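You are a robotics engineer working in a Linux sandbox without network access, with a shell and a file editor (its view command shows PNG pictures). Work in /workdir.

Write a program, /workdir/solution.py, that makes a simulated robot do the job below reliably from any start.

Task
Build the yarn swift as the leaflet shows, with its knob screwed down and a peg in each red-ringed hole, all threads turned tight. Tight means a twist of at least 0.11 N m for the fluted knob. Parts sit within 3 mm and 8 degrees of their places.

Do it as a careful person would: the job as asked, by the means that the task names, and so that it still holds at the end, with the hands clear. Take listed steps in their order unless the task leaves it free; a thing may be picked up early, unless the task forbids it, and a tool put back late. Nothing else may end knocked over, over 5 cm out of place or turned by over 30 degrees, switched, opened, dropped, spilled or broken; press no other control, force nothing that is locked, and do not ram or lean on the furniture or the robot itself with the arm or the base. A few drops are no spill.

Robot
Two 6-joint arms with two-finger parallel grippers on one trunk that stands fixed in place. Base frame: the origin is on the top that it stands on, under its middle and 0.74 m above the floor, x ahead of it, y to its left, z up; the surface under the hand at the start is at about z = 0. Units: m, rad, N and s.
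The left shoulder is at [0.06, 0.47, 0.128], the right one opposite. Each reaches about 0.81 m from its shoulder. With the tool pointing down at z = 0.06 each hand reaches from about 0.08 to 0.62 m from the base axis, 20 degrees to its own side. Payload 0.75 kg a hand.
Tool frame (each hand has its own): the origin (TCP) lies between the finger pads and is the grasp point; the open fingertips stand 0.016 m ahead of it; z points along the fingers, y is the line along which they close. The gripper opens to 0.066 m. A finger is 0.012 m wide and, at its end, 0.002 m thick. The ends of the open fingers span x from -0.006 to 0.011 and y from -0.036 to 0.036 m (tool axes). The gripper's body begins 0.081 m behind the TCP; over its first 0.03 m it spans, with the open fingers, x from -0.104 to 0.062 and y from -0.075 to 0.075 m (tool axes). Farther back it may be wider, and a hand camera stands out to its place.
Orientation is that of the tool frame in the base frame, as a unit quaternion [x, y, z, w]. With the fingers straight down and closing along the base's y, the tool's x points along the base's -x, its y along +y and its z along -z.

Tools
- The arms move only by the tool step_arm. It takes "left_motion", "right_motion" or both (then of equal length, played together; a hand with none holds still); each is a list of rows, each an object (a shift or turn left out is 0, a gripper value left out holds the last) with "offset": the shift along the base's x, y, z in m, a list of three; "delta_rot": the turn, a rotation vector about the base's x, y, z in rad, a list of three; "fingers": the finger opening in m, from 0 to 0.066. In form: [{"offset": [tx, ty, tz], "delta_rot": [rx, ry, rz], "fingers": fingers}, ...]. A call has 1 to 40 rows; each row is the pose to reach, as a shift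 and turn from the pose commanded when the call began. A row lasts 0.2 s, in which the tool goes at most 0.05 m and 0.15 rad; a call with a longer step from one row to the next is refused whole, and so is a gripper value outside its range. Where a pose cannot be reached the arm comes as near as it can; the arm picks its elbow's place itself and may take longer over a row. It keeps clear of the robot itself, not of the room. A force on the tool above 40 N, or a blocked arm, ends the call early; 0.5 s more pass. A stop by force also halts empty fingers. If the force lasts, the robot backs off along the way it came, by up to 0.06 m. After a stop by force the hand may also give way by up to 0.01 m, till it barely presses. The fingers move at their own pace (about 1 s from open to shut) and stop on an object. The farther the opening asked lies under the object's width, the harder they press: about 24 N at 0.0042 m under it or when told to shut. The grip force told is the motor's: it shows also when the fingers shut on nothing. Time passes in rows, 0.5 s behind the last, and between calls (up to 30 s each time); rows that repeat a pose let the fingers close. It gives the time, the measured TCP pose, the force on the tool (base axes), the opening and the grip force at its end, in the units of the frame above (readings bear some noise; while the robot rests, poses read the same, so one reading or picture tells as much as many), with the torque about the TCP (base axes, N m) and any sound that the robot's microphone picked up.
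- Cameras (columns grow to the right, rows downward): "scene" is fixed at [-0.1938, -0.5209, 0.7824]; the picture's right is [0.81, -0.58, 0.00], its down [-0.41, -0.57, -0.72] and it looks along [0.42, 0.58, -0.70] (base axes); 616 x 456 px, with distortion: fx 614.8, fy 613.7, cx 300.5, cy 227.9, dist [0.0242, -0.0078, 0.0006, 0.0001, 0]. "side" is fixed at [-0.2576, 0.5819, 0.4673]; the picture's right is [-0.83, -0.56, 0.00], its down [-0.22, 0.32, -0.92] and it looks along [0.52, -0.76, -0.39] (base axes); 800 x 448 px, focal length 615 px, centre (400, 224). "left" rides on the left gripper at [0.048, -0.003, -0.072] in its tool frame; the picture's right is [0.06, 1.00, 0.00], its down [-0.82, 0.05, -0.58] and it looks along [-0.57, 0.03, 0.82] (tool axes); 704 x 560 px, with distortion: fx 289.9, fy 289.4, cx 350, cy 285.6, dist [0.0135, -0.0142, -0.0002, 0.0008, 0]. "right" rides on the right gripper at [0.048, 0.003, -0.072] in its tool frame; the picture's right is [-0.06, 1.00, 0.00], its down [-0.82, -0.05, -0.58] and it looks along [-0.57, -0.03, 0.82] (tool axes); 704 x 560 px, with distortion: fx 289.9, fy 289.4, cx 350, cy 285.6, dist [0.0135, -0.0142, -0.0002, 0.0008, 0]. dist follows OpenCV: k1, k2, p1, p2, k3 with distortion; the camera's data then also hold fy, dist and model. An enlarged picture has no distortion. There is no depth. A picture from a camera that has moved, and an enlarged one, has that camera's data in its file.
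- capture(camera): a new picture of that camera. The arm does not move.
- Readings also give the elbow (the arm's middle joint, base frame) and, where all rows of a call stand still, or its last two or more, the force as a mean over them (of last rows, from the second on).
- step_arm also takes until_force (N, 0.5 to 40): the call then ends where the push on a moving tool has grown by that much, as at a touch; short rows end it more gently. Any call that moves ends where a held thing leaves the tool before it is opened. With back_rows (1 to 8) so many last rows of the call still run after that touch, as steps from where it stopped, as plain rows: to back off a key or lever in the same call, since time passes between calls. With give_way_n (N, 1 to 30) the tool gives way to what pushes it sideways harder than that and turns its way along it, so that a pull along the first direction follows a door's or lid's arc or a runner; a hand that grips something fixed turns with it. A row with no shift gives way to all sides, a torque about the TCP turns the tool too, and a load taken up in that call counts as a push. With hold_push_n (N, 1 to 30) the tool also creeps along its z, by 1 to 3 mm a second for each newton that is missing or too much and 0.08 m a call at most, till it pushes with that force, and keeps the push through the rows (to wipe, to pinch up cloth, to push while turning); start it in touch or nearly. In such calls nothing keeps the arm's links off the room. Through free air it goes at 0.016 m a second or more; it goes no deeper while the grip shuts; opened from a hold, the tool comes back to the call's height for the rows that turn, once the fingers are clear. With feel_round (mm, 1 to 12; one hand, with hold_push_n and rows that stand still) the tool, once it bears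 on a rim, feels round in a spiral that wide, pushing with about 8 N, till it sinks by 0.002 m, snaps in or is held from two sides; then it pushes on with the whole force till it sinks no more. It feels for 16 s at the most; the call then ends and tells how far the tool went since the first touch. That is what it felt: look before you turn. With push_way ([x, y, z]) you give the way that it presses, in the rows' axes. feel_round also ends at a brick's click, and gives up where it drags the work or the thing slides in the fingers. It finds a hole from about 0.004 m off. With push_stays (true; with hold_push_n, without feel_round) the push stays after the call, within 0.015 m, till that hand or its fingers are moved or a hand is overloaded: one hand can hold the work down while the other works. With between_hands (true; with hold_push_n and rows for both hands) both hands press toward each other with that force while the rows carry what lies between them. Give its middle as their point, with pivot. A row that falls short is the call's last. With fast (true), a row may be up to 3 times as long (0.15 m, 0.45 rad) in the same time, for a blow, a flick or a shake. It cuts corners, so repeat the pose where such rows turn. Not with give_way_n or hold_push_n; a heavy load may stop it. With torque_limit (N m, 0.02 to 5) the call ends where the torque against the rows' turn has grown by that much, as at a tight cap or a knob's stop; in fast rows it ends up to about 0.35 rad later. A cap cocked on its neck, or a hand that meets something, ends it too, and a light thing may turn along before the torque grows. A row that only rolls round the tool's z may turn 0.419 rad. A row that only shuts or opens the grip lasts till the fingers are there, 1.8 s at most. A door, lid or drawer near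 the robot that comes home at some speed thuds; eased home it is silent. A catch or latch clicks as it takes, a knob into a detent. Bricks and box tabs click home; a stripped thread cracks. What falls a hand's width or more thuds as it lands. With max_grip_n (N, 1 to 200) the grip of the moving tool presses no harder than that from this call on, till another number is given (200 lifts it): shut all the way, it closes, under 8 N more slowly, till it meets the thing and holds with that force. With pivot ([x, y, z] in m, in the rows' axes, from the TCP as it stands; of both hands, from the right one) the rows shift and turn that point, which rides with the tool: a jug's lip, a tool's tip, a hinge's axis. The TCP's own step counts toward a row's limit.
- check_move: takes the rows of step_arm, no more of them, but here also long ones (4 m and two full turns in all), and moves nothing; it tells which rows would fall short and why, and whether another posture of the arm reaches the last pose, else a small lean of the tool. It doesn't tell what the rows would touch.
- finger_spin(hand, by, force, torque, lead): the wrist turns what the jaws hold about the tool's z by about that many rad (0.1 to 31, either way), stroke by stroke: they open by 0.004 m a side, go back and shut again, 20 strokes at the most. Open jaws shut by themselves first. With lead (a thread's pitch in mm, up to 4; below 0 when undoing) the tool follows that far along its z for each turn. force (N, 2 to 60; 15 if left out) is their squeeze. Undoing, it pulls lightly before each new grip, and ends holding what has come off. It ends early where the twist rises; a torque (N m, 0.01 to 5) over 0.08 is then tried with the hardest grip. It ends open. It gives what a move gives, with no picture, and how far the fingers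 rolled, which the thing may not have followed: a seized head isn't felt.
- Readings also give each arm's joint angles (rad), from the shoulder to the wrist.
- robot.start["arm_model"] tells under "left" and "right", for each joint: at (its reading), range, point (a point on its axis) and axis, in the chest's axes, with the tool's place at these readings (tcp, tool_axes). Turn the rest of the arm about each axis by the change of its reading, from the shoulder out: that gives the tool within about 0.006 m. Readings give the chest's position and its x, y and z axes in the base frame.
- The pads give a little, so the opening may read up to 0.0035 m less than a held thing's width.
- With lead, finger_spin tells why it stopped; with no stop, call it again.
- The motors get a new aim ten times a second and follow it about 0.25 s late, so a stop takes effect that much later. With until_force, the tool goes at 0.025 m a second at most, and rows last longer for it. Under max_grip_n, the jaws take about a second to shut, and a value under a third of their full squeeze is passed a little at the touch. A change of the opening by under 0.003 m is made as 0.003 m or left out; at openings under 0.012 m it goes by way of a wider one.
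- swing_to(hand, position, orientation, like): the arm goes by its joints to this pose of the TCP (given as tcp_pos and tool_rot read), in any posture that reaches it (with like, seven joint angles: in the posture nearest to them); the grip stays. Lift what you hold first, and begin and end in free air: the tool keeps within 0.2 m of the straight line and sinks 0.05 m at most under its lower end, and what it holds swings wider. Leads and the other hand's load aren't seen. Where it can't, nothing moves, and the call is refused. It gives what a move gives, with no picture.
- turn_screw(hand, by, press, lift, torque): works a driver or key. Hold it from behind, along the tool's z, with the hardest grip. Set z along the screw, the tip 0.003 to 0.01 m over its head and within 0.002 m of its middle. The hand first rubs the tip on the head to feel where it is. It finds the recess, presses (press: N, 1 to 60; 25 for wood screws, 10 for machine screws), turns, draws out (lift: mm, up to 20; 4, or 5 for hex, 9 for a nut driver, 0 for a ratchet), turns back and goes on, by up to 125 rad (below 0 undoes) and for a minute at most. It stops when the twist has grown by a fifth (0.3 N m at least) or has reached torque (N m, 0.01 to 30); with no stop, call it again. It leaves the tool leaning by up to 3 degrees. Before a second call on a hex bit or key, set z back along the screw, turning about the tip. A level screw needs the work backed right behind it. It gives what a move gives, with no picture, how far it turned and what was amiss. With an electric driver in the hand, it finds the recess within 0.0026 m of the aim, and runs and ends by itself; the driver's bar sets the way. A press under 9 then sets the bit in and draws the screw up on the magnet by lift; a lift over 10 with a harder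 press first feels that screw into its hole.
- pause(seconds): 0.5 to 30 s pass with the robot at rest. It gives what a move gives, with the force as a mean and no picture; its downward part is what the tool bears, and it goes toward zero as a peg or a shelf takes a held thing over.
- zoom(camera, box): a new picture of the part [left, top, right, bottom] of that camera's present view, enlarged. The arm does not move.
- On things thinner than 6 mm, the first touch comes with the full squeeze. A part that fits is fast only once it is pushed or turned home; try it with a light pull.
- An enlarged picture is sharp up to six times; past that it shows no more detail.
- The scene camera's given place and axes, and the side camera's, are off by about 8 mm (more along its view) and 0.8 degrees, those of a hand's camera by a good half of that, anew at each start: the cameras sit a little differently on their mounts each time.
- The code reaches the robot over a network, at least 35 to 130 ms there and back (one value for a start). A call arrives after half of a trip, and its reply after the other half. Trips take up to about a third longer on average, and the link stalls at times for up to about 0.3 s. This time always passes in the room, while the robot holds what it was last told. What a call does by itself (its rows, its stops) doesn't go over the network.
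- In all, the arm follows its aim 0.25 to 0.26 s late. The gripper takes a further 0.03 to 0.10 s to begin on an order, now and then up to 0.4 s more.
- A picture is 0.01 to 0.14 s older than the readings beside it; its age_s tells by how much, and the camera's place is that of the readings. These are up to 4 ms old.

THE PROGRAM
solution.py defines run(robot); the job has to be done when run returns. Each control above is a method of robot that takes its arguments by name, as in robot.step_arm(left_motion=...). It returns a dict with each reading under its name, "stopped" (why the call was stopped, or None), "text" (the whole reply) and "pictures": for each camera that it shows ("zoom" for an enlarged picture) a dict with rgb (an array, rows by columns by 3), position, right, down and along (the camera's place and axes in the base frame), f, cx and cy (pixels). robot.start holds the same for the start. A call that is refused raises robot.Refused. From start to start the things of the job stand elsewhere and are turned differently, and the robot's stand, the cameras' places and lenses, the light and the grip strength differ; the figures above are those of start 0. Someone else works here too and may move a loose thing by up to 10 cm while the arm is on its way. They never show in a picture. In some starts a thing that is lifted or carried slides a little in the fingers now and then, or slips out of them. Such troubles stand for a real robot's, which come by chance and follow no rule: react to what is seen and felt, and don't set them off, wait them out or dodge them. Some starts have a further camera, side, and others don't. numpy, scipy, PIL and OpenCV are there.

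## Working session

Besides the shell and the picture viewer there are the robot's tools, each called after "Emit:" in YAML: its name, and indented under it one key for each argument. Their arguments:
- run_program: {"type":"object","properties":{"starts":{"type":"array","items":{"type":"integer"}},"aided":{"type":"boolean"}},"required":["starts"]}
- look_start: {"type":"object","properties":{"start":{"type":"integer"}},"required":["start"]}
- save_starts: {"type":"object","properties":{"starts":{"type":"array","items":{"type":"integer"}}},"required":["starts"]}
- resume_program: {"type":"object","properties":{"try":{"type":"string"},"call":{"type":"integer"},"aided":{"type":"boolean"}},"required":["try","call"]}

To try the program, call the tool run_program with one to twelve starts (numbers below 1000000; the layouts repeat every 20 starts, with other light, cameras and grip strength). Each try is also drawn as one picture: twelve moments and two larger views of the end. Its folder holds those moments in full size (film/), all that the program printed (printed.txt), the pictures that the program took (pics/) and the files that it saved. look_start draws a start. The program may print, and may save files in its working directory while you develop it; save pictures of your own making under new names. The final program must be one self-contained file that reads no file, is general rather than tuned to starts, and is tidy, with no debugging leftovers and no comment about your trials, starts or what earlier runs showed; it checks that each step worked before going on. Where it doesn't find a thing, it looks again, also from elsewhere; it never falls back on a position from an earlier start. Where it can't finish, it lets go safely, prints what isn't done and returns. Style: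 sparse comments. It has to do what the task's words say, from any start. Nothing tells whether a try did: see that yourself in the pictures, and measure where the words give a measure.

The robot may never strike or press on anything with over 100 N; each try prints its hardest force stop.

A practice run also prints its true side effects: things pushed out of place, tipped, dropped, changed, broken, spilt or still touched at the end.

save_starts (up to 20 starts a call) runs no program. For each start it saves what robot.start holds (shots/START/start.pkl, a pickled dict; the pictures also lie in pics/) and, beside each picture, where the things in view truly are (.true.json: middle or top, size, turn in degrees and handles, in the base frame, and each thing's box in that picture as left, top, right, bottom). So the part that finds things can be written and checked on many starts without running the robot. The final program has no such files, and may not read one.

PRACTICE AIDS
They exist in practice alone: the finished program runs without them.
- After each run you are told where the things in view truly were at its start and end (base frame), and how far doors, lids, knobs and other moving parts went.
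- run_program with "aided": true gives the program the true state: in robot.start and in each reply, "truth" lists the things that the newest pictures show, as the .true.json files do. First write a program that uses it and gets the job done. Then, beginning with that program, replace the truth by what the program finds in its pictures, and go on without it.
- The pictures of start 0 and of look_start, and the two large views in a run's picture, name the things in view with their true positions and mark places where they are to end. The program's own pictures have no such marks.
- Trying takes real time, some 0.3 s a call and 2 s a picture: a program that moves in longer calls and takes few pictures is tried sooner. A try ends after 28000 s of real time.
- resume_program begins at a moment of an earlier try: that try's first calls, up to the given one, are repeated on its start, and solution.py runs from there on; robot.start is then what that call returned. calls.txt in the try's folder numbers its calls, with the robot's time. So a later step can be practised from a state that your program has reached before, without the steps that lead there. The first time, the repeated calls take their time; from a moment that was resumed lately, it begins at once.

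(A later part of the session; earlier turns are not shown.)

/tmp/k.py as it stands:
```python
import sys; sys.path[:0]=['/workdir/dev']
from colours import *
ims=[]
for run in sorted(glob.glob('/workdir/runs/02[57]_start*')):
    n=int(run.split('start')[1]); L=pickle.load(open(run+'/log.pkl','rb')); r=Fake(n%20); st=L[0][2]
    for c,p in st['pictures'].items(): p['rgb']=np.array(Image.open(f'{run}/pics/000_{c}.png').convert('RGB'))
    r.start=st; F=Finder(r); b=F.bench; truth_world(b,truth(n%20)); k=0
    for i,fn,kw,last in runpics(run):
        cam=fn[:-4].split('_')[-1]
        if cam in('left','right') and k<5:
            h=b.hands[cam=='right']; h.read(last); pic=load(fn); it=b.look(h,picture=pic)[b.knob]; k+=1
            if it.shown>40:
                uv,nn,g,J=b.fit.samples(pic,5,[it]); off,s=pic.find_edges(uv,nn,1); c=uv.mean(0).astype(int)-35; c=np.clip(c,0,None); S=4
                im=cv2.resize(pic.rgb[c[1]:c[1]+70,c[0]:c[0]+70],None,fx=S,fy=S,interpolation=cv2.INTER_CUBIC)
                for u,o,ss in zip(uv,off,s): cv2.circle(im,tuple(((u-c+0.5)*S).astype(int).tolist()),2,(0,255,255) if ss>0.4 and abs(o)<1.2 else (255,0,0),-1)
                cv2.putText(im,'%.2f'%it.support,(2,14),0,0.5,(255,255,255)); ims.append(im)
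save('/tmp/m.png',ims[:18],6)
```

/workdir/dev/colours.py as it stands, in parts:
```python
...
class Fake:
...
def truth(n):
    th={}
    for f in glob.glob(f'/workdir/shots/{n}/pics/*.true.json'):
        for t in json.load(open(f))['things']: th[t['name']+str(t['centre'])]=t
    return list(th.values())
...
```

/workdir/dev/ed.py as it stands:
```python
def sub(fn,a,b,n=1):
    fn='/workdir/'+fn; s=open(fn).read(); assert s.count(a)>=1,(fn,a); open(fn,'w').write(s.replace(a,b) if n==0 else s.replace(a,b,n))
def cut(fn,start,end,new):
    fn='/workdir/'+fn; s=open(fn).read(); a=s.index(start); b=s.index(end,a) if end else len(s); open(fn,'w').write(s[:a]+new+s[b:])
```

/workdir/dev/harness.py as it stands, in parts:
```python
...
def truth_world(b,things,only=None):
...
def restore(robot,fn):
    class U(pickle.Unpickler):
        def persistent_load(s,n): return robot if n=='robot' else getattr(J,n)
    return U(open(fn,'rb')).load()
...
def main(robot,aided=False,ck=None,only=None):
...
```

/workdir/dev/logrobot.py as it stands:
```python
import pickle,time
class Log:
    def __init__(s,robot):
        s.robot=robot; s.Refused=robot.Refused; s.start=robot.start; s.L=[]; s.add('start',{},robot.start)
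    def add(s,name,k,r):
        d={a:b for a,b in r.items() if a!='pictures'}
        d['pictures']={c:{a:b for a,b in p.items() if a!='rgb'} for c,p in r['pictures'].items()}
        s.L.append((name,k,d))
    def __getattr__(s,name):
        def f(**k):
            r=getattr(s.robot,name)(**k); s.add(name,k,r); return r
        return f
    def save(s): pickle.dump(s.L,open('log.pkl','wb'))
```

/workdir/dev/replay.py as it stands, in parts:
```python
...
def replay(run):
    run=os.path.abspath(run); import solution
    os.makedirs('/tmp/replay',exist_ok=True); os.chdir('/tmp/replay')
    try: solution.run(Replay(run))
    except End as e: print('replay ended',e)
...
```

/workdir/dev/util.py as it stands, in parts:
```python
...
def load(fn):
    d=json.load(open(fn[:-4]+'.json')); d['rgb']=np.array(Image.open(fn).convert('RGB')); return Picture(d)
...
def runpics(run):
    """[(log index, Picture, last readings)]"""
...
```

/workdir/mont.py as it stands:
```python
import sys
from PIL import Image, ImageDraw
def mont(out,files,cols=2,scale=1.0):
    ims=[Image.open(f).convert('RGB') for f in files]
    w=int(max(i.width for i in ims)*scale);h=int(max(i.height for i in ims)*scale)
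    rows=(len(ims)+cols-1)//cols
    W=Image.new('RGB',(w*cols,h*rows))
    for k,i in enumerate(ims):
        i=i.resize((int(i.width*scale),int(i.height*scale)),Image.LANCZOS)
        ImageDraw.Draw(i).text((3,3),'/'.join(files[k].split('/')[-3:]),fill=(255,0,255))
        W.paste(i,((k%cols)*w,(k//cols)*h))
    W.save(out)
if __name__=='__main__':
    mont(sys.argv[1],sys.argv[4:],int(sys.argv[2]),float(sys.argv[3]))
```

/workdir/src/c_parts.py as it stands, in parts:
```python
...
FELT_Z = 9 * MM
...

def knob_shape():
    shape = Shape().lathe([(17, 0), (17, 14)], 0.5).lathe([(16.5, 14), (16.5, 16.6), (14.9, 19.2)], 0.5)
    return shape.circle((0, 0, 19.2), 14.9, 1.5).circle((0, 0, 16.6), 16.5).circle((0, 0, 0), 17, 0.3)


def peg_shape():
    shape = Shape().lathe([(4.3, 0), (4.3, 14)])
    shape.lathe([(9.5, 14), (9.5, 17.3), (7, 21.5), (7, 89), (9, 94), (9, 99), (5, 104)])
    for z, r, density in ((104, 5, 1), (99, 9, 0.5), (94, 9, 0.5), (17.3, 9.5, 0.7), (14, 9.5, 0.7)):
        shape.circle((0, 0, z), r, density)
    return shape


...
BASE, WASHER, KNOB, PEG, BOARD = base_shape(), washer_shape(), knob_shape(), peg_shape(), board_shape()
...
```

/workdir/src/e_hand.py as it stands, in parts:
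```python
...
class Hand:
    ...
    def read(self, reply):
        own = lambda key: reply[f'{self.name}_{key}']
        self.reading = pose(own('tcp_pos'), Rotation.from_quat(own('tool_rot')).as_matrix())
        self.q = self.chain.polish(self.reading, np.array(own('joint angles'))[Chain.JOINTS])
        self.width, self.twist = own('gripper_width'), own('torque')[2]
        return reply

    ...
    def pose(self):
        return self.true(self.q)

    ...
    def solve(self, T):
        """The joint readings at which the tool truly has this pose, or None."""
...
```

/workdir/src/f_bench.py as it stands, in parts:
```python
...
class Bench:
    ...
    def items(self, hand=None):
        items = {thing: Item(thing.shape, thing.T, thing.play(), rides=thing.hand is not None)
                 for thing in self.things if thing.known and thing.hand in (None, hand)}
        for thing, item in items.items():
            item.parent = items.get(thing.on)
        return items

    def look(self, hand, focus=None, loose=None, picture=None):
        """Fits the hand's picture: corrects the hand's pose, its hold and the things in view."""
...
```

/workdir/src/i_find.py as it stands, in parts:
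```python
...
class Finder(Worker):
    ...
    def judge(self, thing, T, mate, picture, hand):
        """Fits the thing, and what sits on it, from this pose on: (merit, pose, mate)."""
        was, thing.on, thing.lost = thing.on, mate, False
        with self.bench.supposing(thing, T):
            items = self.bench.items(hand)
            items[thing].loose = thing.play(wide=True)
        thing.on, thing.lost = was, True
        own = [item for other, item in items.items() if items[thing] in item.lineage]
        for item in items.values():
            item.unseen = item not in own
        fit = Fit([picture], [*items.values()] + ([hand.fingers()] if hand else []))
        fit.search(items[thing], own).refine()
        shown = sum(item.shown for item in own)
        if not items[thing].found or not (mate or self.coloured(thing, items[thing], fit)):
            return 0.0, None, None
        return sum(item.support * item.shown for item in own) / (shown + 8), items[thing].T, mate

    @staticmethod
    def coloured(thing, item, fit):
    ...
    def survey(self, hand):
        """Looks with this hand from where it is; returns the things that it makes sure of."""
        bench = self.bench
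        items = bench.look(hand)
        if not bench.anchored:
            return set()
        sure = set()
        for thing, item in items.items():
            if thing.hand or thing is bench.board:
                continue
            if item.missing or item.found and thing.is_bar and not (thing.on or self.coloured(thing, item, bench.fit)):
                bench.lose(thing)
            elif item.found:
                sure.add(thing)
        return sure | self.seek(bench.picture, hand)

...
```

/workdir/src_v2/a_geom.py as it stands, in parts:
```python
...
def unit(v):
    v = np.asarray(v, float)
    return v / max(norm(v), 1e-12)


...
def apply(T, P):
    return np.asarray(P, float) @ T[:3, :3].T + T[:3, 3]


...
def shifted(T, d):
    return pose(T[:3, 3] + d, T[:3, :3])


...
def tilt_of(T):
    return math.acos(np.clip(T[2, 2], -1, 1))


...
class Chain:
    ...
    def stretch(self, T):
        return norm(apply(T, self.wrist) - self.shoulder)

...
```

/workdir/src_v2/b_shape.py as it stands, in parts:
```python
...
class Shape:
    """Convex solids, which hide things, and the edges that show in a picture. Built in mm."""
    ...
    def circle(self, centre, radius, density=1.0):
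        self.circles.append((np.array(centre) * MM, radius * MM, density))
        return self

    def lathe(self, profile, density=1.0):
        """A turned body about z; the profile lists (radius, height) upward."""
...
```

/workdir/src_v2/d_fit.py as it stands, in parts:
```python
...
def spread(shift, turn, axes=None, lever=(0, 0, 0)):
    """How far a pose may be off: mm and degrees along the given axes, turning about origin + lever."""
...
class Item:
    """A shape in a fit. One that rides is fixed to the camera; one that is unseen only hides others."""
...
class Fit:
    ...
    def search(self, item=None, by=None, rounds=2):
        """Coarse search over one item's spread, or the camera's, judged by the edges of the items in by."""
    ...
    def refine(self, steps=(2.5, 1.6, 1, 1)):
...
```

View /tmp/m.png

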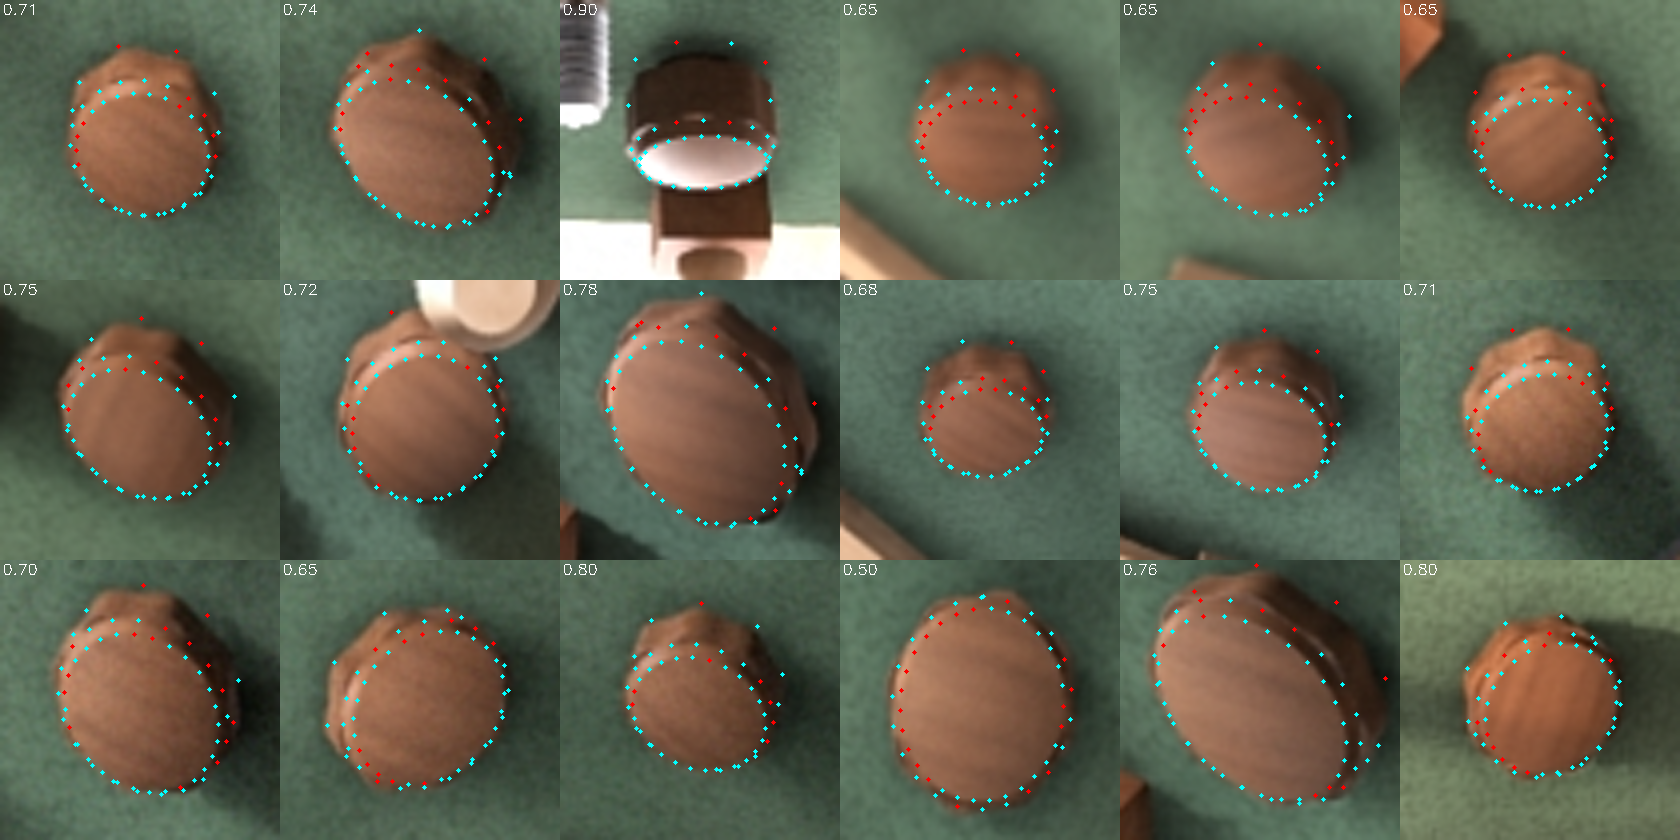

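```bash
cd /workdir/dev && cat > /tmp/k2.py <<'EOF'
import sys; sys.path[:0]=['/workdir/dev']
from colours import *
cases=[]
for run in sorted(glob.glob('/workdir/runs/02[57]_start*')):
    n=int(run.split('start')[1]); L=pickle.load(open(run+'/log.pkl','rb')); r=Fake(n%20); st=L[0][2]
    for c,p in st['pictures'].items(): p['rgb']=np.array(Image.open(f'{run}/pics/000_{c}.png').convert('RGB'))
    r.start=st; F=Finder(r); b=F.bench; truth_world(b,truth(n%20)); k=0; T0=b.knob.T
    for i,fn,kw,last in runpics(run):
        cam=fn[:-4].split('_')[-1]
        if cam in('left','right') and k<12:
            h=b.hands[cam=='right']; h.read(last); pic=load(fn); it=b.look(h,picture=pic)[b.knob]; k+=1
            if it.shown>38 and it.support>0.45: cases.append((pic,T0,[Item(i.shape,i.T,unseen=True) for i in b.fit.items if i is not it]))
print(len(cases))
for rb,zb,db,r2,z2,r1,z1,d1 in [(17,0,.3,16.5,16.6,14.9,19.2,1.5),(16,0,.7,16.5,16.6,14.9,19.2,1.5),(16.5,2,.7,16.5,16.6,14.9,19.2,1.5),(16.5,3.5,.7,16.5,16.6,14.9,19.2,1.5),(16,2,.7,16.5,16.6,14.9,19.2,1.5),(16,2,1,16.5,16.6,14.9,19.2,1),(16.5,3.5,1,16.5,16.6,14.9,19.2,1),(16.5,3,1,16.5,17.5,14.9,20,1),(16.5,3,1,16.2,18.4,14.7,21,1),(17,4,1,16.5,17.5,14.9,20,1)]:
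    s=Shape().lathe([(rb,zb),(rb,14)],0.7).lathe([(r2,14),(r2,z2),(r1,z1)],0.5).circle((0,0,z1),r1,d1).circle((0,0,z2),r2).circle((0,0,zb),rb,db); R=[]
    for pic,T,o in cases:
        it=Item(s,T,spread((3,3,0.1),0)); Fit([pic],[it]+o).search(it).refine(); v=unit((T[:3,3]-pic.pose[:3,3])*[1,1,0]); R.append((it.support,(it.T[:3,3]-T[:3,3])@v*1e3))
    R=np.array(R); print((rb,zb,db,r2,z2,r1,z1,d1),'sup %.2f %.2f %.2f'%tuple(np.percentile(R[:,0],[0,10,50])),'away %.2f +-%.2f'%(R[:,1].mean(),R[:,1].std()))
EOF
python /tmp/k2.py
```

```text
52
(17, 0, 0.3, 16.5, 16.6, 14.9, 19.2, 1.5) sup 0.54 0.67 0.80 away -0.48 +-0.51
(16, 0, 0.7, 16.5, 16.6, 14.9, 19.2, 1.5) sup 0.50 0.64 0.74 away -0.48 +-0.51
(16.5, 2, 0.7, 16.5, 16.6, 14.9, 19.2, 1.5) sup 0.48 0.68 0.76 away -0.46 +-0.48
(16.5, 3.5, 0.7, 16.5, 16.6, 14.9, 19.2, 1.5) sup 0.52 0.68 0.78 away -0.51 +-0.47
(16, 2, 0.7, 16.5, 16.6, 14.9, 19.2, 1.5) sup 0.50 0.64 0.77 away -0.47 +-0.47
(16, 2, 1, 16.5, 16.6, 14.9, 19.2, 1) sup 0.62 0.65 0.77 away -0.46 +-0.43
(16.5, 3.5, 1, 16.5, 16.6, 14.9, 19.2, 1) sup 0.60 0.66 0.81 away -0.52 +-0.42
(16.5, 3, 1, 16.5, 17.5, 14.9, 20, 1) sup 0.65 0.69 0.77 away -1.36 +-0.96
(16.5, 3, 1, 16.2, 18.4, 14.7, 21, 1) sup 0.44 0.67 0.75 away -2.21 +-1.44
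(17, 4, 1, 16.5, 17.5, 14.9, 20, 1) sup 0.62 0.75 0.84 away -1.32 +-0.98
```

```bash
cd /workdir/dev && python - <<'EOF'
from ed import *
cut('src/c_parts.py',"def knob_shape():","def peg_shape",'''def knob_shape():
    shape = Shape().lathe([(12, 0), (17, 4), (17, 14)], 0.5).lathe([(16.5, 14), (16.5, 16.6), (14.9, 19.2)], 0.5)
    return shape.circle((0, 0, 19.2), 14.9, 1.2).circle((0, 0, 16.6), 16.5).circle((0, 0, 4), 17, 0.8)


''')
f='src/i_find.py'
sub(f,"        return sum(item.support * item.shown for item in own) / (shown + 8), items[thing].T, mate\n",
"""        perched = mate is None and T[2, 3] > FELT_Z + 6 * MM and not (thing.is_bar or thing.shape is PEG)
        return sum(item.support * item.shown for item in own) / (shown + 8) * (0.8 if perched else 1), items[thing].T, mate
""")
sub(f,"            if item.missing or item.found and thing.is_bar and not (thing.on or self.coloured(thing, item, bench.fit)):\n",
"""            unlike = not item.found or thing.is_bar and not self.coloured(thing, item, bench.fit)
            if item.missing or unlike and item.shown > 35 and not thing.on:
""")
sub(f,"            elif item.found:\n","            elif not unlike or item.found and thing.on:\n")
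EOF
cat > /workdir/solution.py <<'EOF'
import sys; sys.path[:0]=['/workdir/src','/workdir/dev']
from harness import *
def run(robot): main(robot)
EOF
python /tmp/k.py
```

```text
(no output)
```

Emit:
run_program:
  starts: [60,64,68,63,72,79]

```text
start 60: the program ran to its end; ended at 652 s after 346 calls; force stops 0; side effects: none; picture: runs/028_start60/film.png
truly, at the start (base frame, m): swift base middle [0.25, 0.0, 0.044], turned -90.0 degrees; thick bearing washer middle [0.247, 0.104, 0.013], turned 97.0 degrees; brown swift arm middle [0.135, 0.0, 0.017], turned -90.0 degrees; pale swift arm middle [0.36, -0.042, 0.017], turned 93.0 degrees; skein peg middle [0.295, -0.23, 0.063], turned -90.0 degrees; skein peg middle [0.295, 0.23, 0.063], turned -90.0 degrees; skein peg middle [0.205, -0.23, 0.063], turned -90.0 degrees; skein peg middle [0.205, 0.23, 0.063], turned -90.0 degrees; fluted knob middle [0.285, -0.157, 0.02], turned 104.0 degrees
truly, at the end (base frame, m): swift base middle [0.25, -0.001, 0.044], turned -90.0 degrees; thick bearing washer middle [0.25, -0.001, 0.047], turned 114.0 degrees; brown swift arm middle [0.25, -0.001, 0.059], turned -105.0 degrees; pale swift arm middle [0.25, -0.001, 0.059], turned -15.0 degrees; skein peg middle [0.218, -0.122, 0.105], turned -60.0 degrees; skein peg middle [0.131, 0.032, 0.107], turned -119.0 degrees; skein peg middle [0.372, -0.034, 0.103], turned -89.0 degrees; skein peg middle [0.282, 0.12, 0.105], turned -90.0 degrees; fluted knob middle [0.25, -0.001, 0.079], turned -115.0 degrees
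truly, parts that move: door lever turns from 0 (shut) to 40 (open) degrees: -0 at the start, -0 to -0 on the way, -0 at the end
{bas F0.86 [253, 11, 9]} {bro F0.89 [138, 9, 10]} {pal F0.92 [364, -29, 9]} {was F0.76 [250, 115, 9]} {kno F0.74 [290, -146, 9]} {pal l0.77 [364, -30, 9]}
washer l c4 t0 @14: 32 25 11 6 1 r-0 r-0
brown r c4 t10 @46: 26 20 16 r-0 r-0
pale r c2 t10 @75: 16 10 9 r-0 r-0
knob r c5 t0 @102: 9 k9.4 k7.5 k6.8 k5.6 k4.5 k3.5 k2.3 ~18 ~18 ~16 ~18 ~19 ~36
peg r c0 t10 @198: 12 6 1 r0 r1
peg r c0 t0 @223: 11 7 2 -0 r-0 r-0
peg l c0 t0 @257: 14 14 11 6 1 r0 r0
peg l c0 t0 @321: 10 7 1 r-0 r-0
left: 0 calls 347

start 64: the program ran to its end; ended at 216 s after 112 calls; force stops 0; side effects: none; picture: runs/028_start64/film.png
truly, at the start (base frame, m): swift base middle [0.325, 0.074, 0.044], turned -88.0 degrees; thick bearing washer middle [0.255, 0.188, 0.013], turned 165.0 degrees; brown swift arm middle [0.236, -0.251, 0.008], turned 175.0 degrees; pale swift arm middle [0.242, -0.056, 0.017], turned -3.0 degrees; skein peg middle [0.292, -0.171, 0.063], turned -90.0 degrees; skein peg middle [0.291, 0.289, 0.063], turned -90.0 degrees; skein peg middle [0.202, -0.172, 0.063], turned -90.0 degrees; skein peg middle [0.201, 0.288, 0.063], turned -90.0 degrees; fluted knob middle [0.244, -0.132, 0.02], turned 98.0 degrees; green felt board middle [0.257, 0.059, 0.013], turned -90.0 degrees; swift leaflet middle [0.53, 0.05, 0.133], turned -90.0 degrees
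truly, at the end (base frame, m): swift base middle [0.325, 0.074, 0.044], turned -88.0 degrees; thick bearing washer middle [0.324, 0.074, 0.047], turned 150.0 degrees; brown swift arm middle [0.324, 0.074, 0.068], turned -166.0 degrees; pale swift arm middle [0.242, -0.056, 0.017], turned -3.0 degrees; skein peg middle [0.292, -0.171, 0.063], turned -90.0 degrees; skein peg middle [0.291, 0.289, 0.063], turned -90.0 degrees; skein peg middle [0.202, -0.172, 0.063], turned -90.0 degrees; skein peg middle [0.201, 0.288, 0.063], turned -90.0 degrees; fluted knob middle [0.244, -0.132, 0.02], turned 98.0 degrees
{bas F0.76 [322, 78, 9]} {bro F0.82 [237, -248, -1]} {pal F0.86 [240, -54, 10]} {kno F0.48 [72, -238, 13]} {was F0.79 [251, 191, 9]} {kno F0.72 [244, -129, 9]}
washer l c4 t0 @19: 34 32 19 8 3 0 r-0 r-0
brown r c6 t40 @50: 29 27 27 ![out of reach L29] ![the brown bar cannot be put in place as it is held L29] ![the brown bar cannot be put in place as it is held L29] ![the brown bar cannot be put in place as it is held L29] ![the brown bar cannot be put in place as it is held L29] ![the brown bar cannot be put in place as it is held L29] ![the brown bar cannot be put in place as it is held L29] ![the brown bar cannot be put in place as it is held L29] 73 63 60 ![Not done: brown bar on the washer L32] ![Not done: pale bar across the brown one L32] ![Not done: knob on the thread L32] ![Not done: knob turned tight L32] ![Not done: a peg in a red-ringed hole L32] ![Not done: a peg in a red-ringed hole L32] ![Not done: a peg in a red-ringed hole L32] ![Not done: a peg in a red-ringed hole L32]
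left: 8 calls 113

start 68: the program ran to its end; ended at 727 s after 376 calls; force stops 0; side effects: none; picture: runs/028_start68/film.png
truly, at the start (base frame, m): swift base middle [0.246, 0.028, 0.044], turned 104.0 degrees; thick bearing washer middle [0.248, 0.26, 0.013], turned -105.0 degrees; brown swift arm middle [0.135, 0.05, 0.017], turned -90.0 degrees; pale swift arm middle [0.375, 0.05, 0.017], turned -90.0 degrees; skein peg middle [0.295, -0.18, 0.063], turned -90.0 degrees; skein peg middle [0.295, 0.28, 0.063], turned -90.0 degrees; skein peg middle [0.205, -0.18, 0.063], turned -90.0 degrees; skein peg middle [0.205, 0.28, 0.063], turned -90.0 degrees; fluted knob middle [0.25, -0.1, 0.02], turned -90.0 degrees; swift leaflet middle [0.53, 0.05, 0.133], turned -90.0 degrees; green felt board middle [0.26, 0.05, 0.013], turned -90.0 degrees
truly, at the end (base frame, m): swift base middle [0.246, 0.027, 0.044], turned 103.0 degrees; thick bearing washer middle [0.246, 0.027, 0.047], turned 15.0 degrees; brown swift arm middle [0.246, 0.028, 0.059], turned -61.0 degrees; pale swift arm middle [0.247, 0.027, 0.059], turned 29.0 degrees; skein peg middle [0.306, -0.082, 0.105], turned -77.0 degrees; skein peg middle [0.357, 0.088, 0.103], turned -107.0 degrees; skein peg middle [0.138, -0.032, 0.107], turned -77.0 degrees; skein peg middle [0.187, 0.137, 0.105], turned -108.0 degrees; fluted knob middle [0.246, 0.027, 0.079], turned -96.0 degrees
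{bas F0.82 [249, 29, 9]} {bro F0.87 [139, 52, 7]} {pal F0.92 [379, 51, 9]} {kno F0.78 [253, -100, 9]} {was F0.83 [251, 261, 9]}
washer l c7 t0 @19: 34 32 20 7 3 -0 r-0 r-1
brown l c3 t0 @50: 25 20 15 r0 r0 TURN-15
pale l c2 t10 @84: 17 11 8 r-1 r-0 TURN15
knob r c7 t0 @119: 12 9 k8.3 k7.5 k6.3 k5.3 k4.0 k3.3 k2.3 ~13 ~16 ~20 ~12 ~17 ~39
peg r c0 t0 @223: 8 8 ![the peg does not go in L69] 13 7 3 0 r0 r-4
peg r c0 t0 @262: 13 13 10 5 1 r0 r-1
peg l c0 t0 @299: 14 12 7 2 0 r-1 r1
peg l c0 t0 @345: 11 6 0 r-0 r0
left: 0 calls 377

start 63: the program ran to its end; ended at 724 s after 368 calls; force stops 0; side effects: none; picture: runs/028_start63/film.png
truly, at the start (base frame, m): swift base middle [0.342, 0.068, 0.044], turned -90.0 degrees; thick bearing washer middle [0.372, 0.255, 0.013], turned -96.0 degrees; brown swift arm middle [0.184, -0.056, 0.017], turned -79.0 degrees; pale swift arm middle [0.467, 0.069, 0.017], turned -90.0 degrees; skein peg middle [0.387, -0.162, 0.063], turned -90.0 degrees; skein peg middle [0.386, 0.298, 0.063], turned -90.0 degrees; skein peg middle [0.297, -0.162, 0.063], turned -90.0 degrees; skein peg middle [0.296, 0.298, 0.063], turned -90.0 degrees; fluted knob middle [0.379, -0.112, 0.02], turned 172.0 degrees; green felt board middle [0.352, 0.068, 0.013], turned -90.0 degrees; swift leaflet middle [0.63, 0.05, 0.133], turned -90.0 degrees
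truly, at the end (base frame, m): swift base middle [0.342, 0.069, 0.044], turned -90.0 degrees; thick bearing washer middle [0.341, 0.07, 0.047], turned 81.0 degrees; brown swift arm middle [0.342, 0.069, 0.059], turned -105.0 degrees; pale swift arm middle [0.342, 0.069, 0.059], turned -16.0 degrees; skein peg middle [0.309, -0.052, 0.105], turned -75.0 degrees; skein peg middle [0.375, 0.19, 0.105], turned -105.0 degrees; skein peg middle [0.463, 0.034, 0.103], turned -90.0 degrees; skein peg middle [0.222, 0.102, 0.107], turned -120.0 degrees; fluted knob middle [0.342, 0.069, 0.079], turned -143.0 degrees
{bas F0.86 [337, 64, 9]} {bro F0.91 [181, -60, 8]} {pal F0.90 [461, 63, 10]} {kno F0.74 [373, -117, 9]} {was l0.76 [368, 251, 9]}
washer l c5 t10 @17: 34 31 24 7 4 0 r-0 r-0
brown l c2 t0 @51: 25 20 17 r1 r0
pale l c1 t10 @76: 19 16 11 9 r9 r-0 r0
knob r c2 t10 @107: 14 9 3 -0
knob l c3 t0 @129: 9 k8.2 k7.2 k6.1 k5.0 k4.0 k3.0 k2.0 ~19 ~12 ~19 ~17 ~20 ~16 ~19 ~25
peg r c3 t40 @244: 11 5 1 r0 r0
peg l c0 t0 @272: 11 7 3 0 r0 r1
peg r c0 t0 @299: 10 9 ![the peg does not go in L91] 9 6 1 r-0 r-1
peg l c0 t0 @338: 10 6 0 r-0 r2
left: 0 calls 369

start 72: the program ran to its end; ended at 836 s after 446 calls; force stops 0; side effects: none; picture: runs/028_start72/film.png
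truly, at the start (base frame, m): swift base middle [0.367, 0.08, 0.044], turned 90.0 degrees; thick bearing washer middle [0.465, 0.276, 0.013], turned 17.0 degrees; brown swift arm middle [0.18, 0.181, 0.016], turned -69.0 degrees; pale swift arm middle [0.469, 0.052, 0.017], turned -89.0 degrees; skein peg middle [0.393, -0.179, 0.063], turned -89.0 degrees; skein peg middle [0.384, 0.281, 0.063], turned -89.0 degrees; skein peg middle [0.303, -0.181, 0.063], turned -89.0 degrees; skein peg middle [0.294, 0.279, 0.063], turned -89.0 degrees; fluted knob middle [0.411, -0.116, 0.02], turned 8.0 degrees; green felt board middle [0.354, 0.05, 0.013], turned -89.0 degrees; swift leaflet middle [0.63, 0.05, 0.133], turned -90.0 degrees
truly, at the end (base frame, m): swift base middle [0.366, 0.081, 0.044], turned 89.0 degrees; thick bearing washer middle [0.365, 0.081, 0.047], turned -8.0 degrees; brown swift arm middle [0.366, 0.081, 0.059], turned -106.0 degrees; pale swift arm middle [0.366, 0.081, 0.059], turned -16.0 degrees; skein peg middle [0.33, -0.039, 0.105], turned -75.0 degrees; skein peg middle [0.487, 0.047, 0.103], turned -105.0 degrees; skein peg middle [0.247, 0.114, 0.107], turned -61.0 degrees; skein peg middle [0.401, 0.201, 0.105], turned -88.0 degrees; fluted knob middle [0.366, 0.081, 0.079], turned 30.0 degrees
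{bas F0.81 [355, 75, 9]} {bro F0.88 [168, 173, 9]} {pal F0.87 [457, 47, 9]} {kno F0.76 [400, -122, 9]} {was F0.76 [452, 270, 9]}
washer l c4 t0 @15: 34 32 20 7 2 r-0 r-0
brown l c7 t0 @44: 26 24 18 16 r-0 r-0
pale l c6 t20 @72: ![the pale bar is not where it was L31] 18 15 10 8 r-1 r-0
knob r c2 t10 @105: 13 8 4 -0
knob l c4 t0 @127: 15 4 0 ![the knob sits askew in the fingers L56]
knob l c3 t0 @155: 10 k8.3 k7.4 k7.5 k6.0 k5.5 k4.1 k3.5 k2.4 ~10 ~20 ~22
peg l c1 t30 @272: 10 5 0 r-1 r-0
peg r c1 t30 @303: 13 13 14 10 8 5 1 r1 r1
peg r c0 t10 @361: 13 13 13 13 12 10 5 2 0 r0 r-0
peg l c0 t0 @416: 12 7 2 0 r-0 r1
left: 0 calls 447

start 79: the program ran to its end; ended at 731 s after 354 calls; force stops 0; side effects: none; picture: runs/028_start79/film.png
truly, at the start (base frame, m): swift base middle [0.3, 0.0, 0.044], turned -90.0 degrees; thick bearing washer middle [0.422, 0.224, 0.013], turned 161.0 degrees; brown swift arm middle [0.15, -0.1, 0.017], turned -79.0 degrees; pale swift arm middle [0.425, 0.0, 0.017], turned -90.0 degrees; skein peg middle [0.345, -0.23, 0.063], turned -90.0 degrees; skein peg middle [0.345, 0.23, 0.063], turned -90.0 degrees; skein peg middle [0.255, -0.23, 0.063], turned -90.0 degrees; skein peg middle [0.255, 0.23, 0.063], turned -90.0 degrees; fluted knob middle [0.448, -0.223, 0.02], turned -91.0 degrees; door lever middle [0.722, 0.711, 0.281], turned to -0.0 degrees (shut 0.0, open 40.0); green felt board middle [0.31, 0.0, 0.013], turned -90.0 degrees
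truly, at the end (base frame, m): swift base middle [0.298, -0.001, 0.044], turned -90.0 degrees; thick bearing washer middle [0.298, -0.002, 0.047], turned -158.0 degrees; brown swift arm middle [0.298, -0.001, 0.059], turned -105.0 degrees; pale swift arm middle [0.298, -0.001, 0.059], turned -14.0 degrees; skein peg middle [0.419, -0.031, 0.105], turned -91.0 degrees; skein peg middle [0.176, 0.029, 0.104], turned -120.0 degrees; skein peg middle [0.264, -0.122, 0.105], turned -74.0 degrees; skein peg middle [0.331, 0.119, 0.105], turned -90.0 degrees; fluted knob middle [0.298, -0.001, 0.079], turned -65.0 degrees
truly, parts that move: door lever turns from 0 (shut) to 40 (open) degrees: -0 at the start, -0 to -0 on the way, -0 at the end
{bas F0.84 [311, 8, 9]} {bro F0.92 [161, -93, 9]} {pal F0.90 [436, 9, 9]} {kno F0.67 [460, -215, 9]} {was F0.69 [431, 233, 9]}
washer l c4 t0 @23: 35 31 25 25 r-0 r-0
brown r c2 t0 @53: 26 23 19 17 r0 r0
pale l c2 t10 @82: 18 13 8 r-0 r-0
knob r c4 t0 @113: 11 11 10 k8.3 k7.4 k6.3 k5.5 k4.2 k3.1 k2.5 ~14 ~17 ~17 ~19 ~16 ~18 ~14 ~33
peg r c1 t20 @238: 12 10 4 1 r0 r0
peg l c0 t0 @267: 13 8 4 3 r1 r1
peg r c0 t0 @296: 13 9 6 0 r-0 r-1
peg l c0 t0 @323: 12 9 5 1 r1 r0
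left: 0 calls 355
```

```bash
cd /workdir && ls runs/028_start64/*.ck; tail -12 runs/028_start64/looks.txt; cat > /tmp/d.py <<'EOF'
import sys; sys.path[:0]=['/workdir/dev']
from harness import *
import glob
fs=sorted(glob.glob('/workdir/runs/028_start64/c*.ck'),key=lambda f:int(f.split('/c')[-1][:-3]))
B=restore(None,fs[2]); print(fs[2]); h=B.bench.hands[1]; np.set_printoptions(precision=3)
print('q',h.q,'aim',h.aim,'straight',h.chain.straight,'\nlimits',h.chain.limits.T,'\noff',h.offsets,h.rest,'\nstretch',h.chain.stretch(h.pose),h.chain.stretch(h.reading),sum(h.chain.lengths),'\ngrip',h.grip[:3,3],tilt_of(h.grip@pose(R=DOWN))/DEG, 'tool tilt',tilt_of(h.pose@pose(R=DOWN))/DEG)
for dz in(0.01,0,-0.005,-0.01,-0.02): print(dz,h.solve(shifted(h.aimed,EZ*dz)))
L=pickle.load(open('/workdir/runs/028_start64/log.pkl','rb'))
for i in range(56,80):
    r=L[i][2]
    if 'right_tcp_pos' in r: print(i,L[i][0],np.array(r['right_joint angles'])[[0,1,3,4,5,6]],r['right_tcp_pos'])
EOF
python /tmp/d.py; python mont.py /tmp/m.png 3 0.8 runs/028_start64/look0{21,23,25,26,27,29}.jpg
```

```text
runs/028_start64/c102.ck
runs/028_start64/c19.ck
runs/028_start64/c50.ck
look21 @60 r d=0.6mm 0.2deg boa:0.81/63 *^bro:0.76/321 kno:0.67/32 peg:0.71/48
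look22 @62 r d=1.7mm 0.2deg boa:0.96/98 *bas:0.90/170 ^bro:0.79/324 pal:0.96/160
look23 @69 r d=0.3mm 0.1deg boa:0.97/97 *bas:0.90/203 ^bro:0.78/337 pal:0.97/163
look24 @71 r d=0.2mm 0.1deg boa:0.96/93 bas:0.88/211 ^bro:0.80/340 pal:0.99/163
look25 @80 r d=0.7mm 0.1deg boa:0.96/59 *bas:0.90/200 ^bro:0.82/347 pal:1.00/160
look26 @90 r d=0.5mm 0.1deg boa:1.00/55 *bas:0.89/176 ^bro:0.88/358 pal:0.98/155
look27 @96 r d=0.5mm 0.1deg boa:0.91/54 *bas:0.93/163 ^bro:0.78/362 pal:1.00/142
look28 @98 r d=0.3mm 0.1deg boa:0.98/46 bas:0.91/167 ^bro:0.86/364 pal:1.00/138
look29 @100 r d=0.1mm 0.1deg boa:1.00/46 bas:0.94/167 ^bro:0.86/364 pal:1.00/138
look30 @104 r d=0.4mm 0.1deg boa:0.96/40 bas:0.96/160 ^bro:0.90/374 pal:0.97/126
look31 @106 r d=0.4mm 0.1deg boa:1.00/25 bas:0.91/188 ^bro:0.85/372 pal:0.92/122
look32 @108 r d=0.2mm 0.1deg boa:1.00/20 bas:0.91/198 ^bro:0.85/369 pal:1.00/115
/workdir/runs/028_start64/c102.ck
q [ 1.168  1.003  0.34  -0.036  1.717  0.843] aim [ 1.168  0.996  0.379 -0.039  1.694  0.848] straight 0.19583949790820254 
limits [[-3.054 -1.815  0.035 -3.054 -1.833 -3.054]
 [ 3.054  1.222  3.107  3.054  2.199  3.054]] 
off [ 0.011  0.005 -0.017 -0.02   0.037  0.071  0.006  0.001  0.     0.     0.005  0.009] [ 0.    -0.001  0.    -0.001  0.002 -0.002] 
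stretch 0.6094323866741499 0.6043590828898542 0.6059424734760235 
grip [-0.023 -0.     0.022] 4.04744811883684 tool tilt 4.238917004025212
0.01 None
0 [ 1.168  0.996  0.379 -0.039  1.694  0.848]
-0.005 [ 1.168  0.979  0.428 -0.039  1.662  0.85 ]
-0.01 [ 1.168  0.968  0.466 -0.039  1.634  0.851]
-0.02 [ 1.168  0.954  0.528 -0.039  1.587  0.854]
57 step_arm [ 1.511  0.038  2.552 -0.963  0.855  2.306] [0.1968, -0.2541, 0.0133]
58 step_arm [ 1.511  0.04   2.553 -0.97   0.855  2.318] [0.1975, -0.2543, 0.0131]
59 step_arm [ 1.513 -0.049  2.529 -0.902  0.922  2.201] [0.1978, -0.2522, 0.0382]
61 step_arm [ 1.358  0.621  1.218 -0.703  1.056  1.311] [0.2909, 0.0651, 0.1041]
63 step_arm [ 1.333  0.663  1.114 -0.546  1.122  1.18 ] [0.2873, 0.0702, 0.0985]
64 step_arm [ 1.332  0.663  1.119 -0.536  1.122  1.175] [0.2859, 0.0691, 0.0956]
65 step_arm [ 1.326  0.663  1.115 -0.546  1.117  1.182] [0.291, 0.0692, 0.0979]
66 step_arm [ 1.325  0.665  1.117 -0.545  1.122  1.178] [0.2907, 0.0676, 0.0961]
67 step_arm [ 1.321  0.665  1.105 -0.541  1.127  1.178] [0.2932, 0.069, 0.0998]
68 step_arm [ 1.323  0.665  1.115 -0.539  1.117  1.178] [0.2915, 0.0685, 0.0966]
70 step_arm [ 1.323  0.668  1.127 -0.55   1.101  1.19 ] [0.2925, 0.0688, 0.0918]
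72 step_arm [ 1.318  0.668  1.103 -0.546  1.119  1.175] [0.296, 0.0695, 0.0986]
73 step_arm [ 1.278  0.716  0.963 -0.368  1.244  1.028] [0.2945, 0.0704, 0.1013]
74 step_arm [ 1.274  0.717  0.956 -0.365  1.248  1.037] [0.2956, 0.0704, 0.1017]
75 step_arm [ 1.276  0.719  0.967 -0.37   1.243  1.038] [0.2953, 0.0688, 0.0978]
76 step_arm [ 1.274  0.719  0.963 -0.367  1.25   1.038] [0.2955, 0.0681, 0.0985]
77 step_arm [ 1.274  0.719  0.96  -0.372  1.25   1.033] [0.297, 0.0686, 0.1004]
78 step_arm [ 1.276  0.719  0.965 -0.365  1.248  1.035] [0.2948, 0.0684, 0.0976]
79 step_arm [ 1.278  0.719  0.963 -0.368  1.246  1.04 ] [0.2944, 0.0698, 0.0983]
```

View /tmp/m.png

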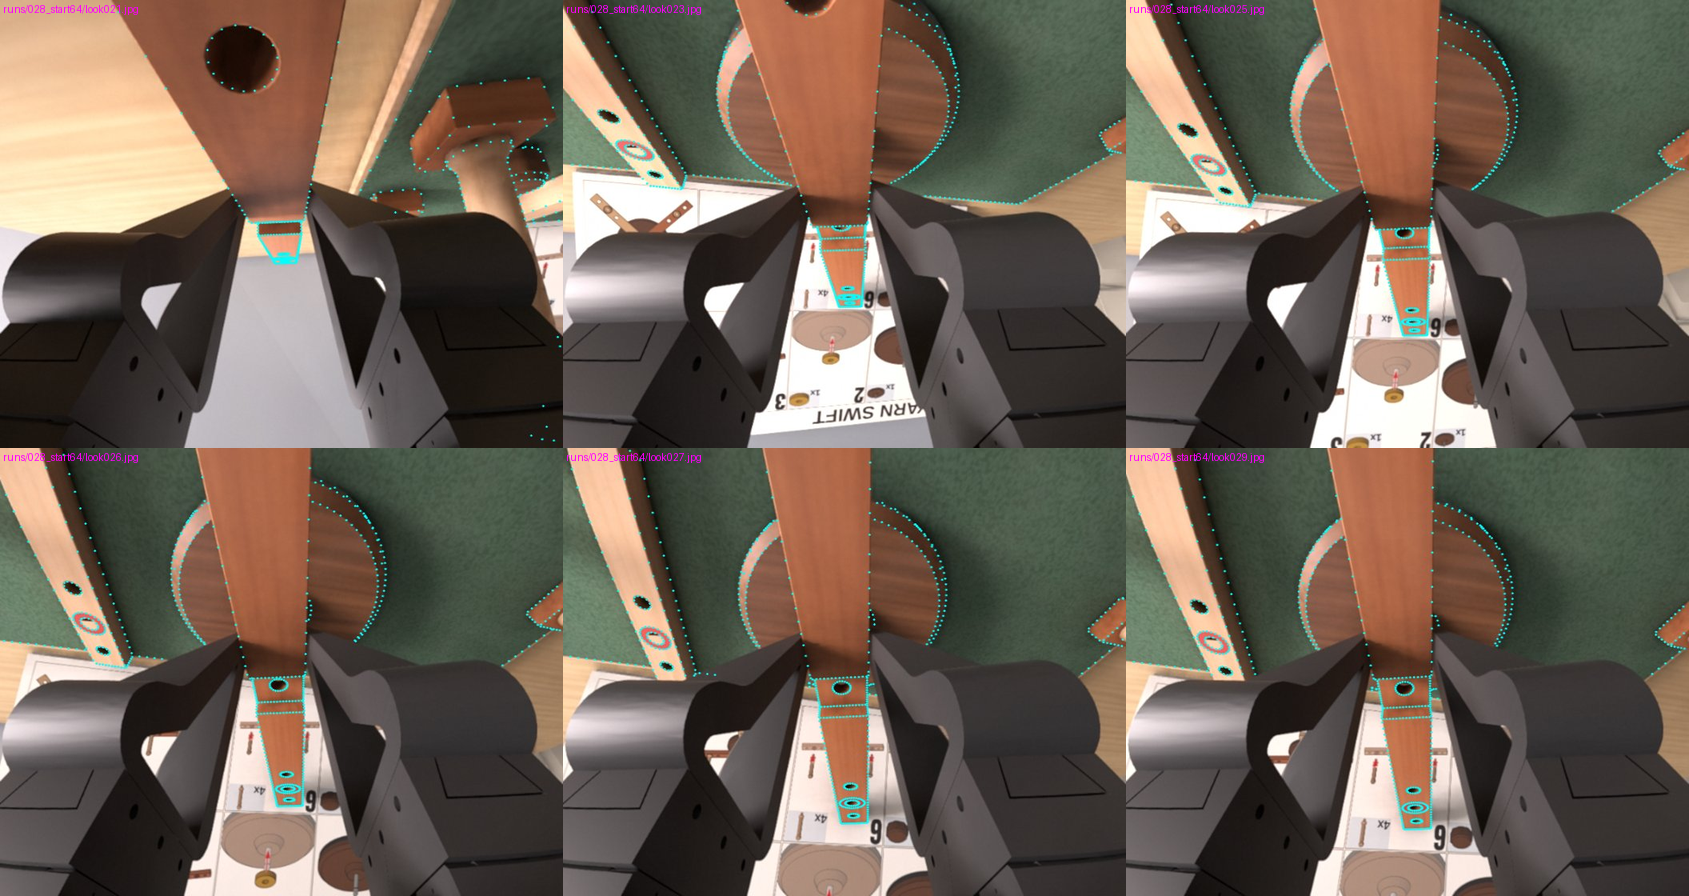

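```bash
cd /workdir && cat > /tmp/dbg.py <<'EOF'
import sys; sys.path[:0]=['/workdir','/workdir/src','/workdir/dev']
from replay import *
import harness; from harness import *
old=Bench.look; S={}
def look(self,hand,*a,**k):
    r=old(self,hand,*a,**k)
    if hand.held:
        z=hand.grip[:3,2]; t=hand.held
        S.setdefault((t.name,id(t),hand.name),[]).append('%.0f'%(math.atan2(z[0],-z[2])/DEG)+('' if t.is_bar else '/%.0f'%(math.asin(z[1])/DEG))+('x%.0f'%(apply(hand.grip,TIP)[0]*1e3) if not S.get((t.name,id(t),hand.name)) else ''))
    return r
Bench.look=look
harness.flush=lambda: LINE.clear()
replay(sys.argv[1])
for k,v in S.items(): print(k[0][:5],k[2][0],' '.join(v))
EOF
for s in 60 64 68; do (OMP_NUM_THREADS=1 python /tmp/dbg.py runs/028_start$s > /tmp/o$s.txt 2>&1); done & for s in 63 72 79; do (OMP_NUM_THREADS=1 python /tmp/dbg.py runs/028_start$s > /tmp/o$s.txt 2>&1); done; wait; tail -n 12 /tmp/o{60,64,68,63,72,79}.txt | cut -c1-220
```

```text
==> /tmp/o60.txt <==
left: 0 calls 347
washe l 1/-0x-0 0/-0 0/-0 0/-0 0/-0 -1/-1 -1/-1 -2/-1
brown r -10x-29 -10 -10 -10 -10 -10
pale  r -10x-38 -10 -10 -10 -10 -10 -10
knob r 1/-0x-4 1/-0 1/-0 1/0 1/-0
peg r -10/-0x9 -10/0 -10/0 -10/0 -10/0 -10/0
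peg r 0/-0x-1 -1/1 0/-0 0/-0 0/-0 0/-0 0/-0 0/-0
peg l 0/-0x-1 -4/1 -0/-0 -4/0 0/-0 0/-0 -2/0 -4/1 -0/-0 0/-0 -3/-0 0/-0 -3/0 -2/0 -1/0 -1/0
peg l 0/1x-0 0/0 0/0 0/0 0/0 0/0

==> /tmp/o64.txt <==
left: 8 calls 113
washe l 0/-1x-0 0/-0 0/-0 0/-0 0/-0 0/-0 0/-0 0/0 0/0
brown r -40x-25 -33 -25 -24 -16 -10 -5 -4 -4 3 6 6

==> /tmp/o68.txt <==
left: 0 calls 377
washe l 0/-0x1 0/-0 1/0 1/0 1/0 1/0 1/-0 1/0 0/0
brown l 0x-27 0 0 0 0 0
pale  l -10x-39 -10 -10 -10 -10 -10 -10
knob r -0/-1x-5 -0/-0 -0/-0 -0/0 -0/-0 -0/-0 -0/-0 0/0
peg r -1/-0x-2 -0/-0 -1/-0 -0/-0 -0/-0 -1/0 -1/0 -1/0 -1/0 -1/0 -1/0
peg r -0/-1x-1 -0/-0 -0/-0 -0/-0 -0/-0 -0/-0 -0/-0 -0/-0 0/0
peg l 1/0x-2 0/0 -3/-0 -3/-0 -6/-1 -6/-1 0/0 1/0 1/0 1/0 1/0 1/-0
peg l 1/-0x-1 1/0 1/0 1/0 1/0 1/-0

==> /tmp/o63.txt <==
left: 0 calls 369
washe l -10/0x-2 -9/0 -9/0 -9/0 -9/0 -10/1 -10/1 -10/1 -10/1
brown l 0x-28 0 0 0 0 0
pale  l -10x-39 -10 -10 -10 -10 -10 -10 -10
knob r -10/-0x-0 -9/0 -9/0 -9/0 -9/0 -9/0
knob l -0/1x-3 -0/1 -2/1 -3/1 -3/1 2/0
peg r -40/-0x38 -40/-0 -40/-0 -40/-0 -43/-0 -42/-0
peg l 1/-0x-1 1/0 0/0 1/0 1/0 1/0 0/0
peg r 1/0x-1 0/0 0/0 0/0 0/0 0/0 0/0 0/0 0/0 0/0
peg l 1/1x-0 1/1 1/0 1/0 1/0 1/0

==> /tmp/o72.txt <==
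left: 0 calls 447
washe l 0/0x-1 1/0 1/0 1/0 1/0 1/0 1/0 1/0
brown l 0x26 0 0 0 0 0 0
pale  l -20x32 -20 -20 -20 -20 -20 -20 -20 -20
knob r -10/-0x-0 -10/-0 -10/-0 -10/-0 -10/-0 -10/-0
knob l 0/0x-7 0/0 1/-0 1/-0 0/-0 0/0 -0/-0 -0/0 -0/0 -0/0 1/0
peg l -30/-0x29 -30/0 -31/0 -30/0 -32/0 -31/0 -31/0
peg r -30/0x29 -30/0 -30/0 -30/0 -30/0 -30/0 -30/0 -30/0 -30/0 -30/0 -30/0 -30/0 -30/0 -30/0 -30/0 -30/0
peg r -9/1x8 -10/1 -9/0 -9/0 -9/0 -9/0 -9/0 -9/0 -9/0 -9/0 -9/0 -9/0 -9/0 -9/0 -9/0 -9/0
peg l -0/0x-0 -0/0 -0/0 -0/0 -0/0 -0/0 -0/0

==> /tmp/o79.txt <==
left: 0 calls 355
washe l 0/-1x0 0/-0 0/-0 0/0 0/0 0/0 0/0
brown r 0x-27 0 0 0 0 0 0
pale  l -10x-39 -10 -10 -10 -10 -10 -10
knob r 1/1x-5 1/1 1/1 1/1 1/1 2/1 2/1 2/1 0/0
peg r -19/-0x19 -20/-0 -19/-0 -19/-0 -19/-0 -20/-0 -20/-0
peg l 0/0x-0 -0/0 -0/0 0/0 0/0 -0/0 -0/0
peg r 0/1x-2 0/1 0/1 0/1 0/1 0/1 0/1
peg l -0/-0x-1 -0/-0 -0/-0 -0/-0 -0/-0 -2/-1 -1/-0
```

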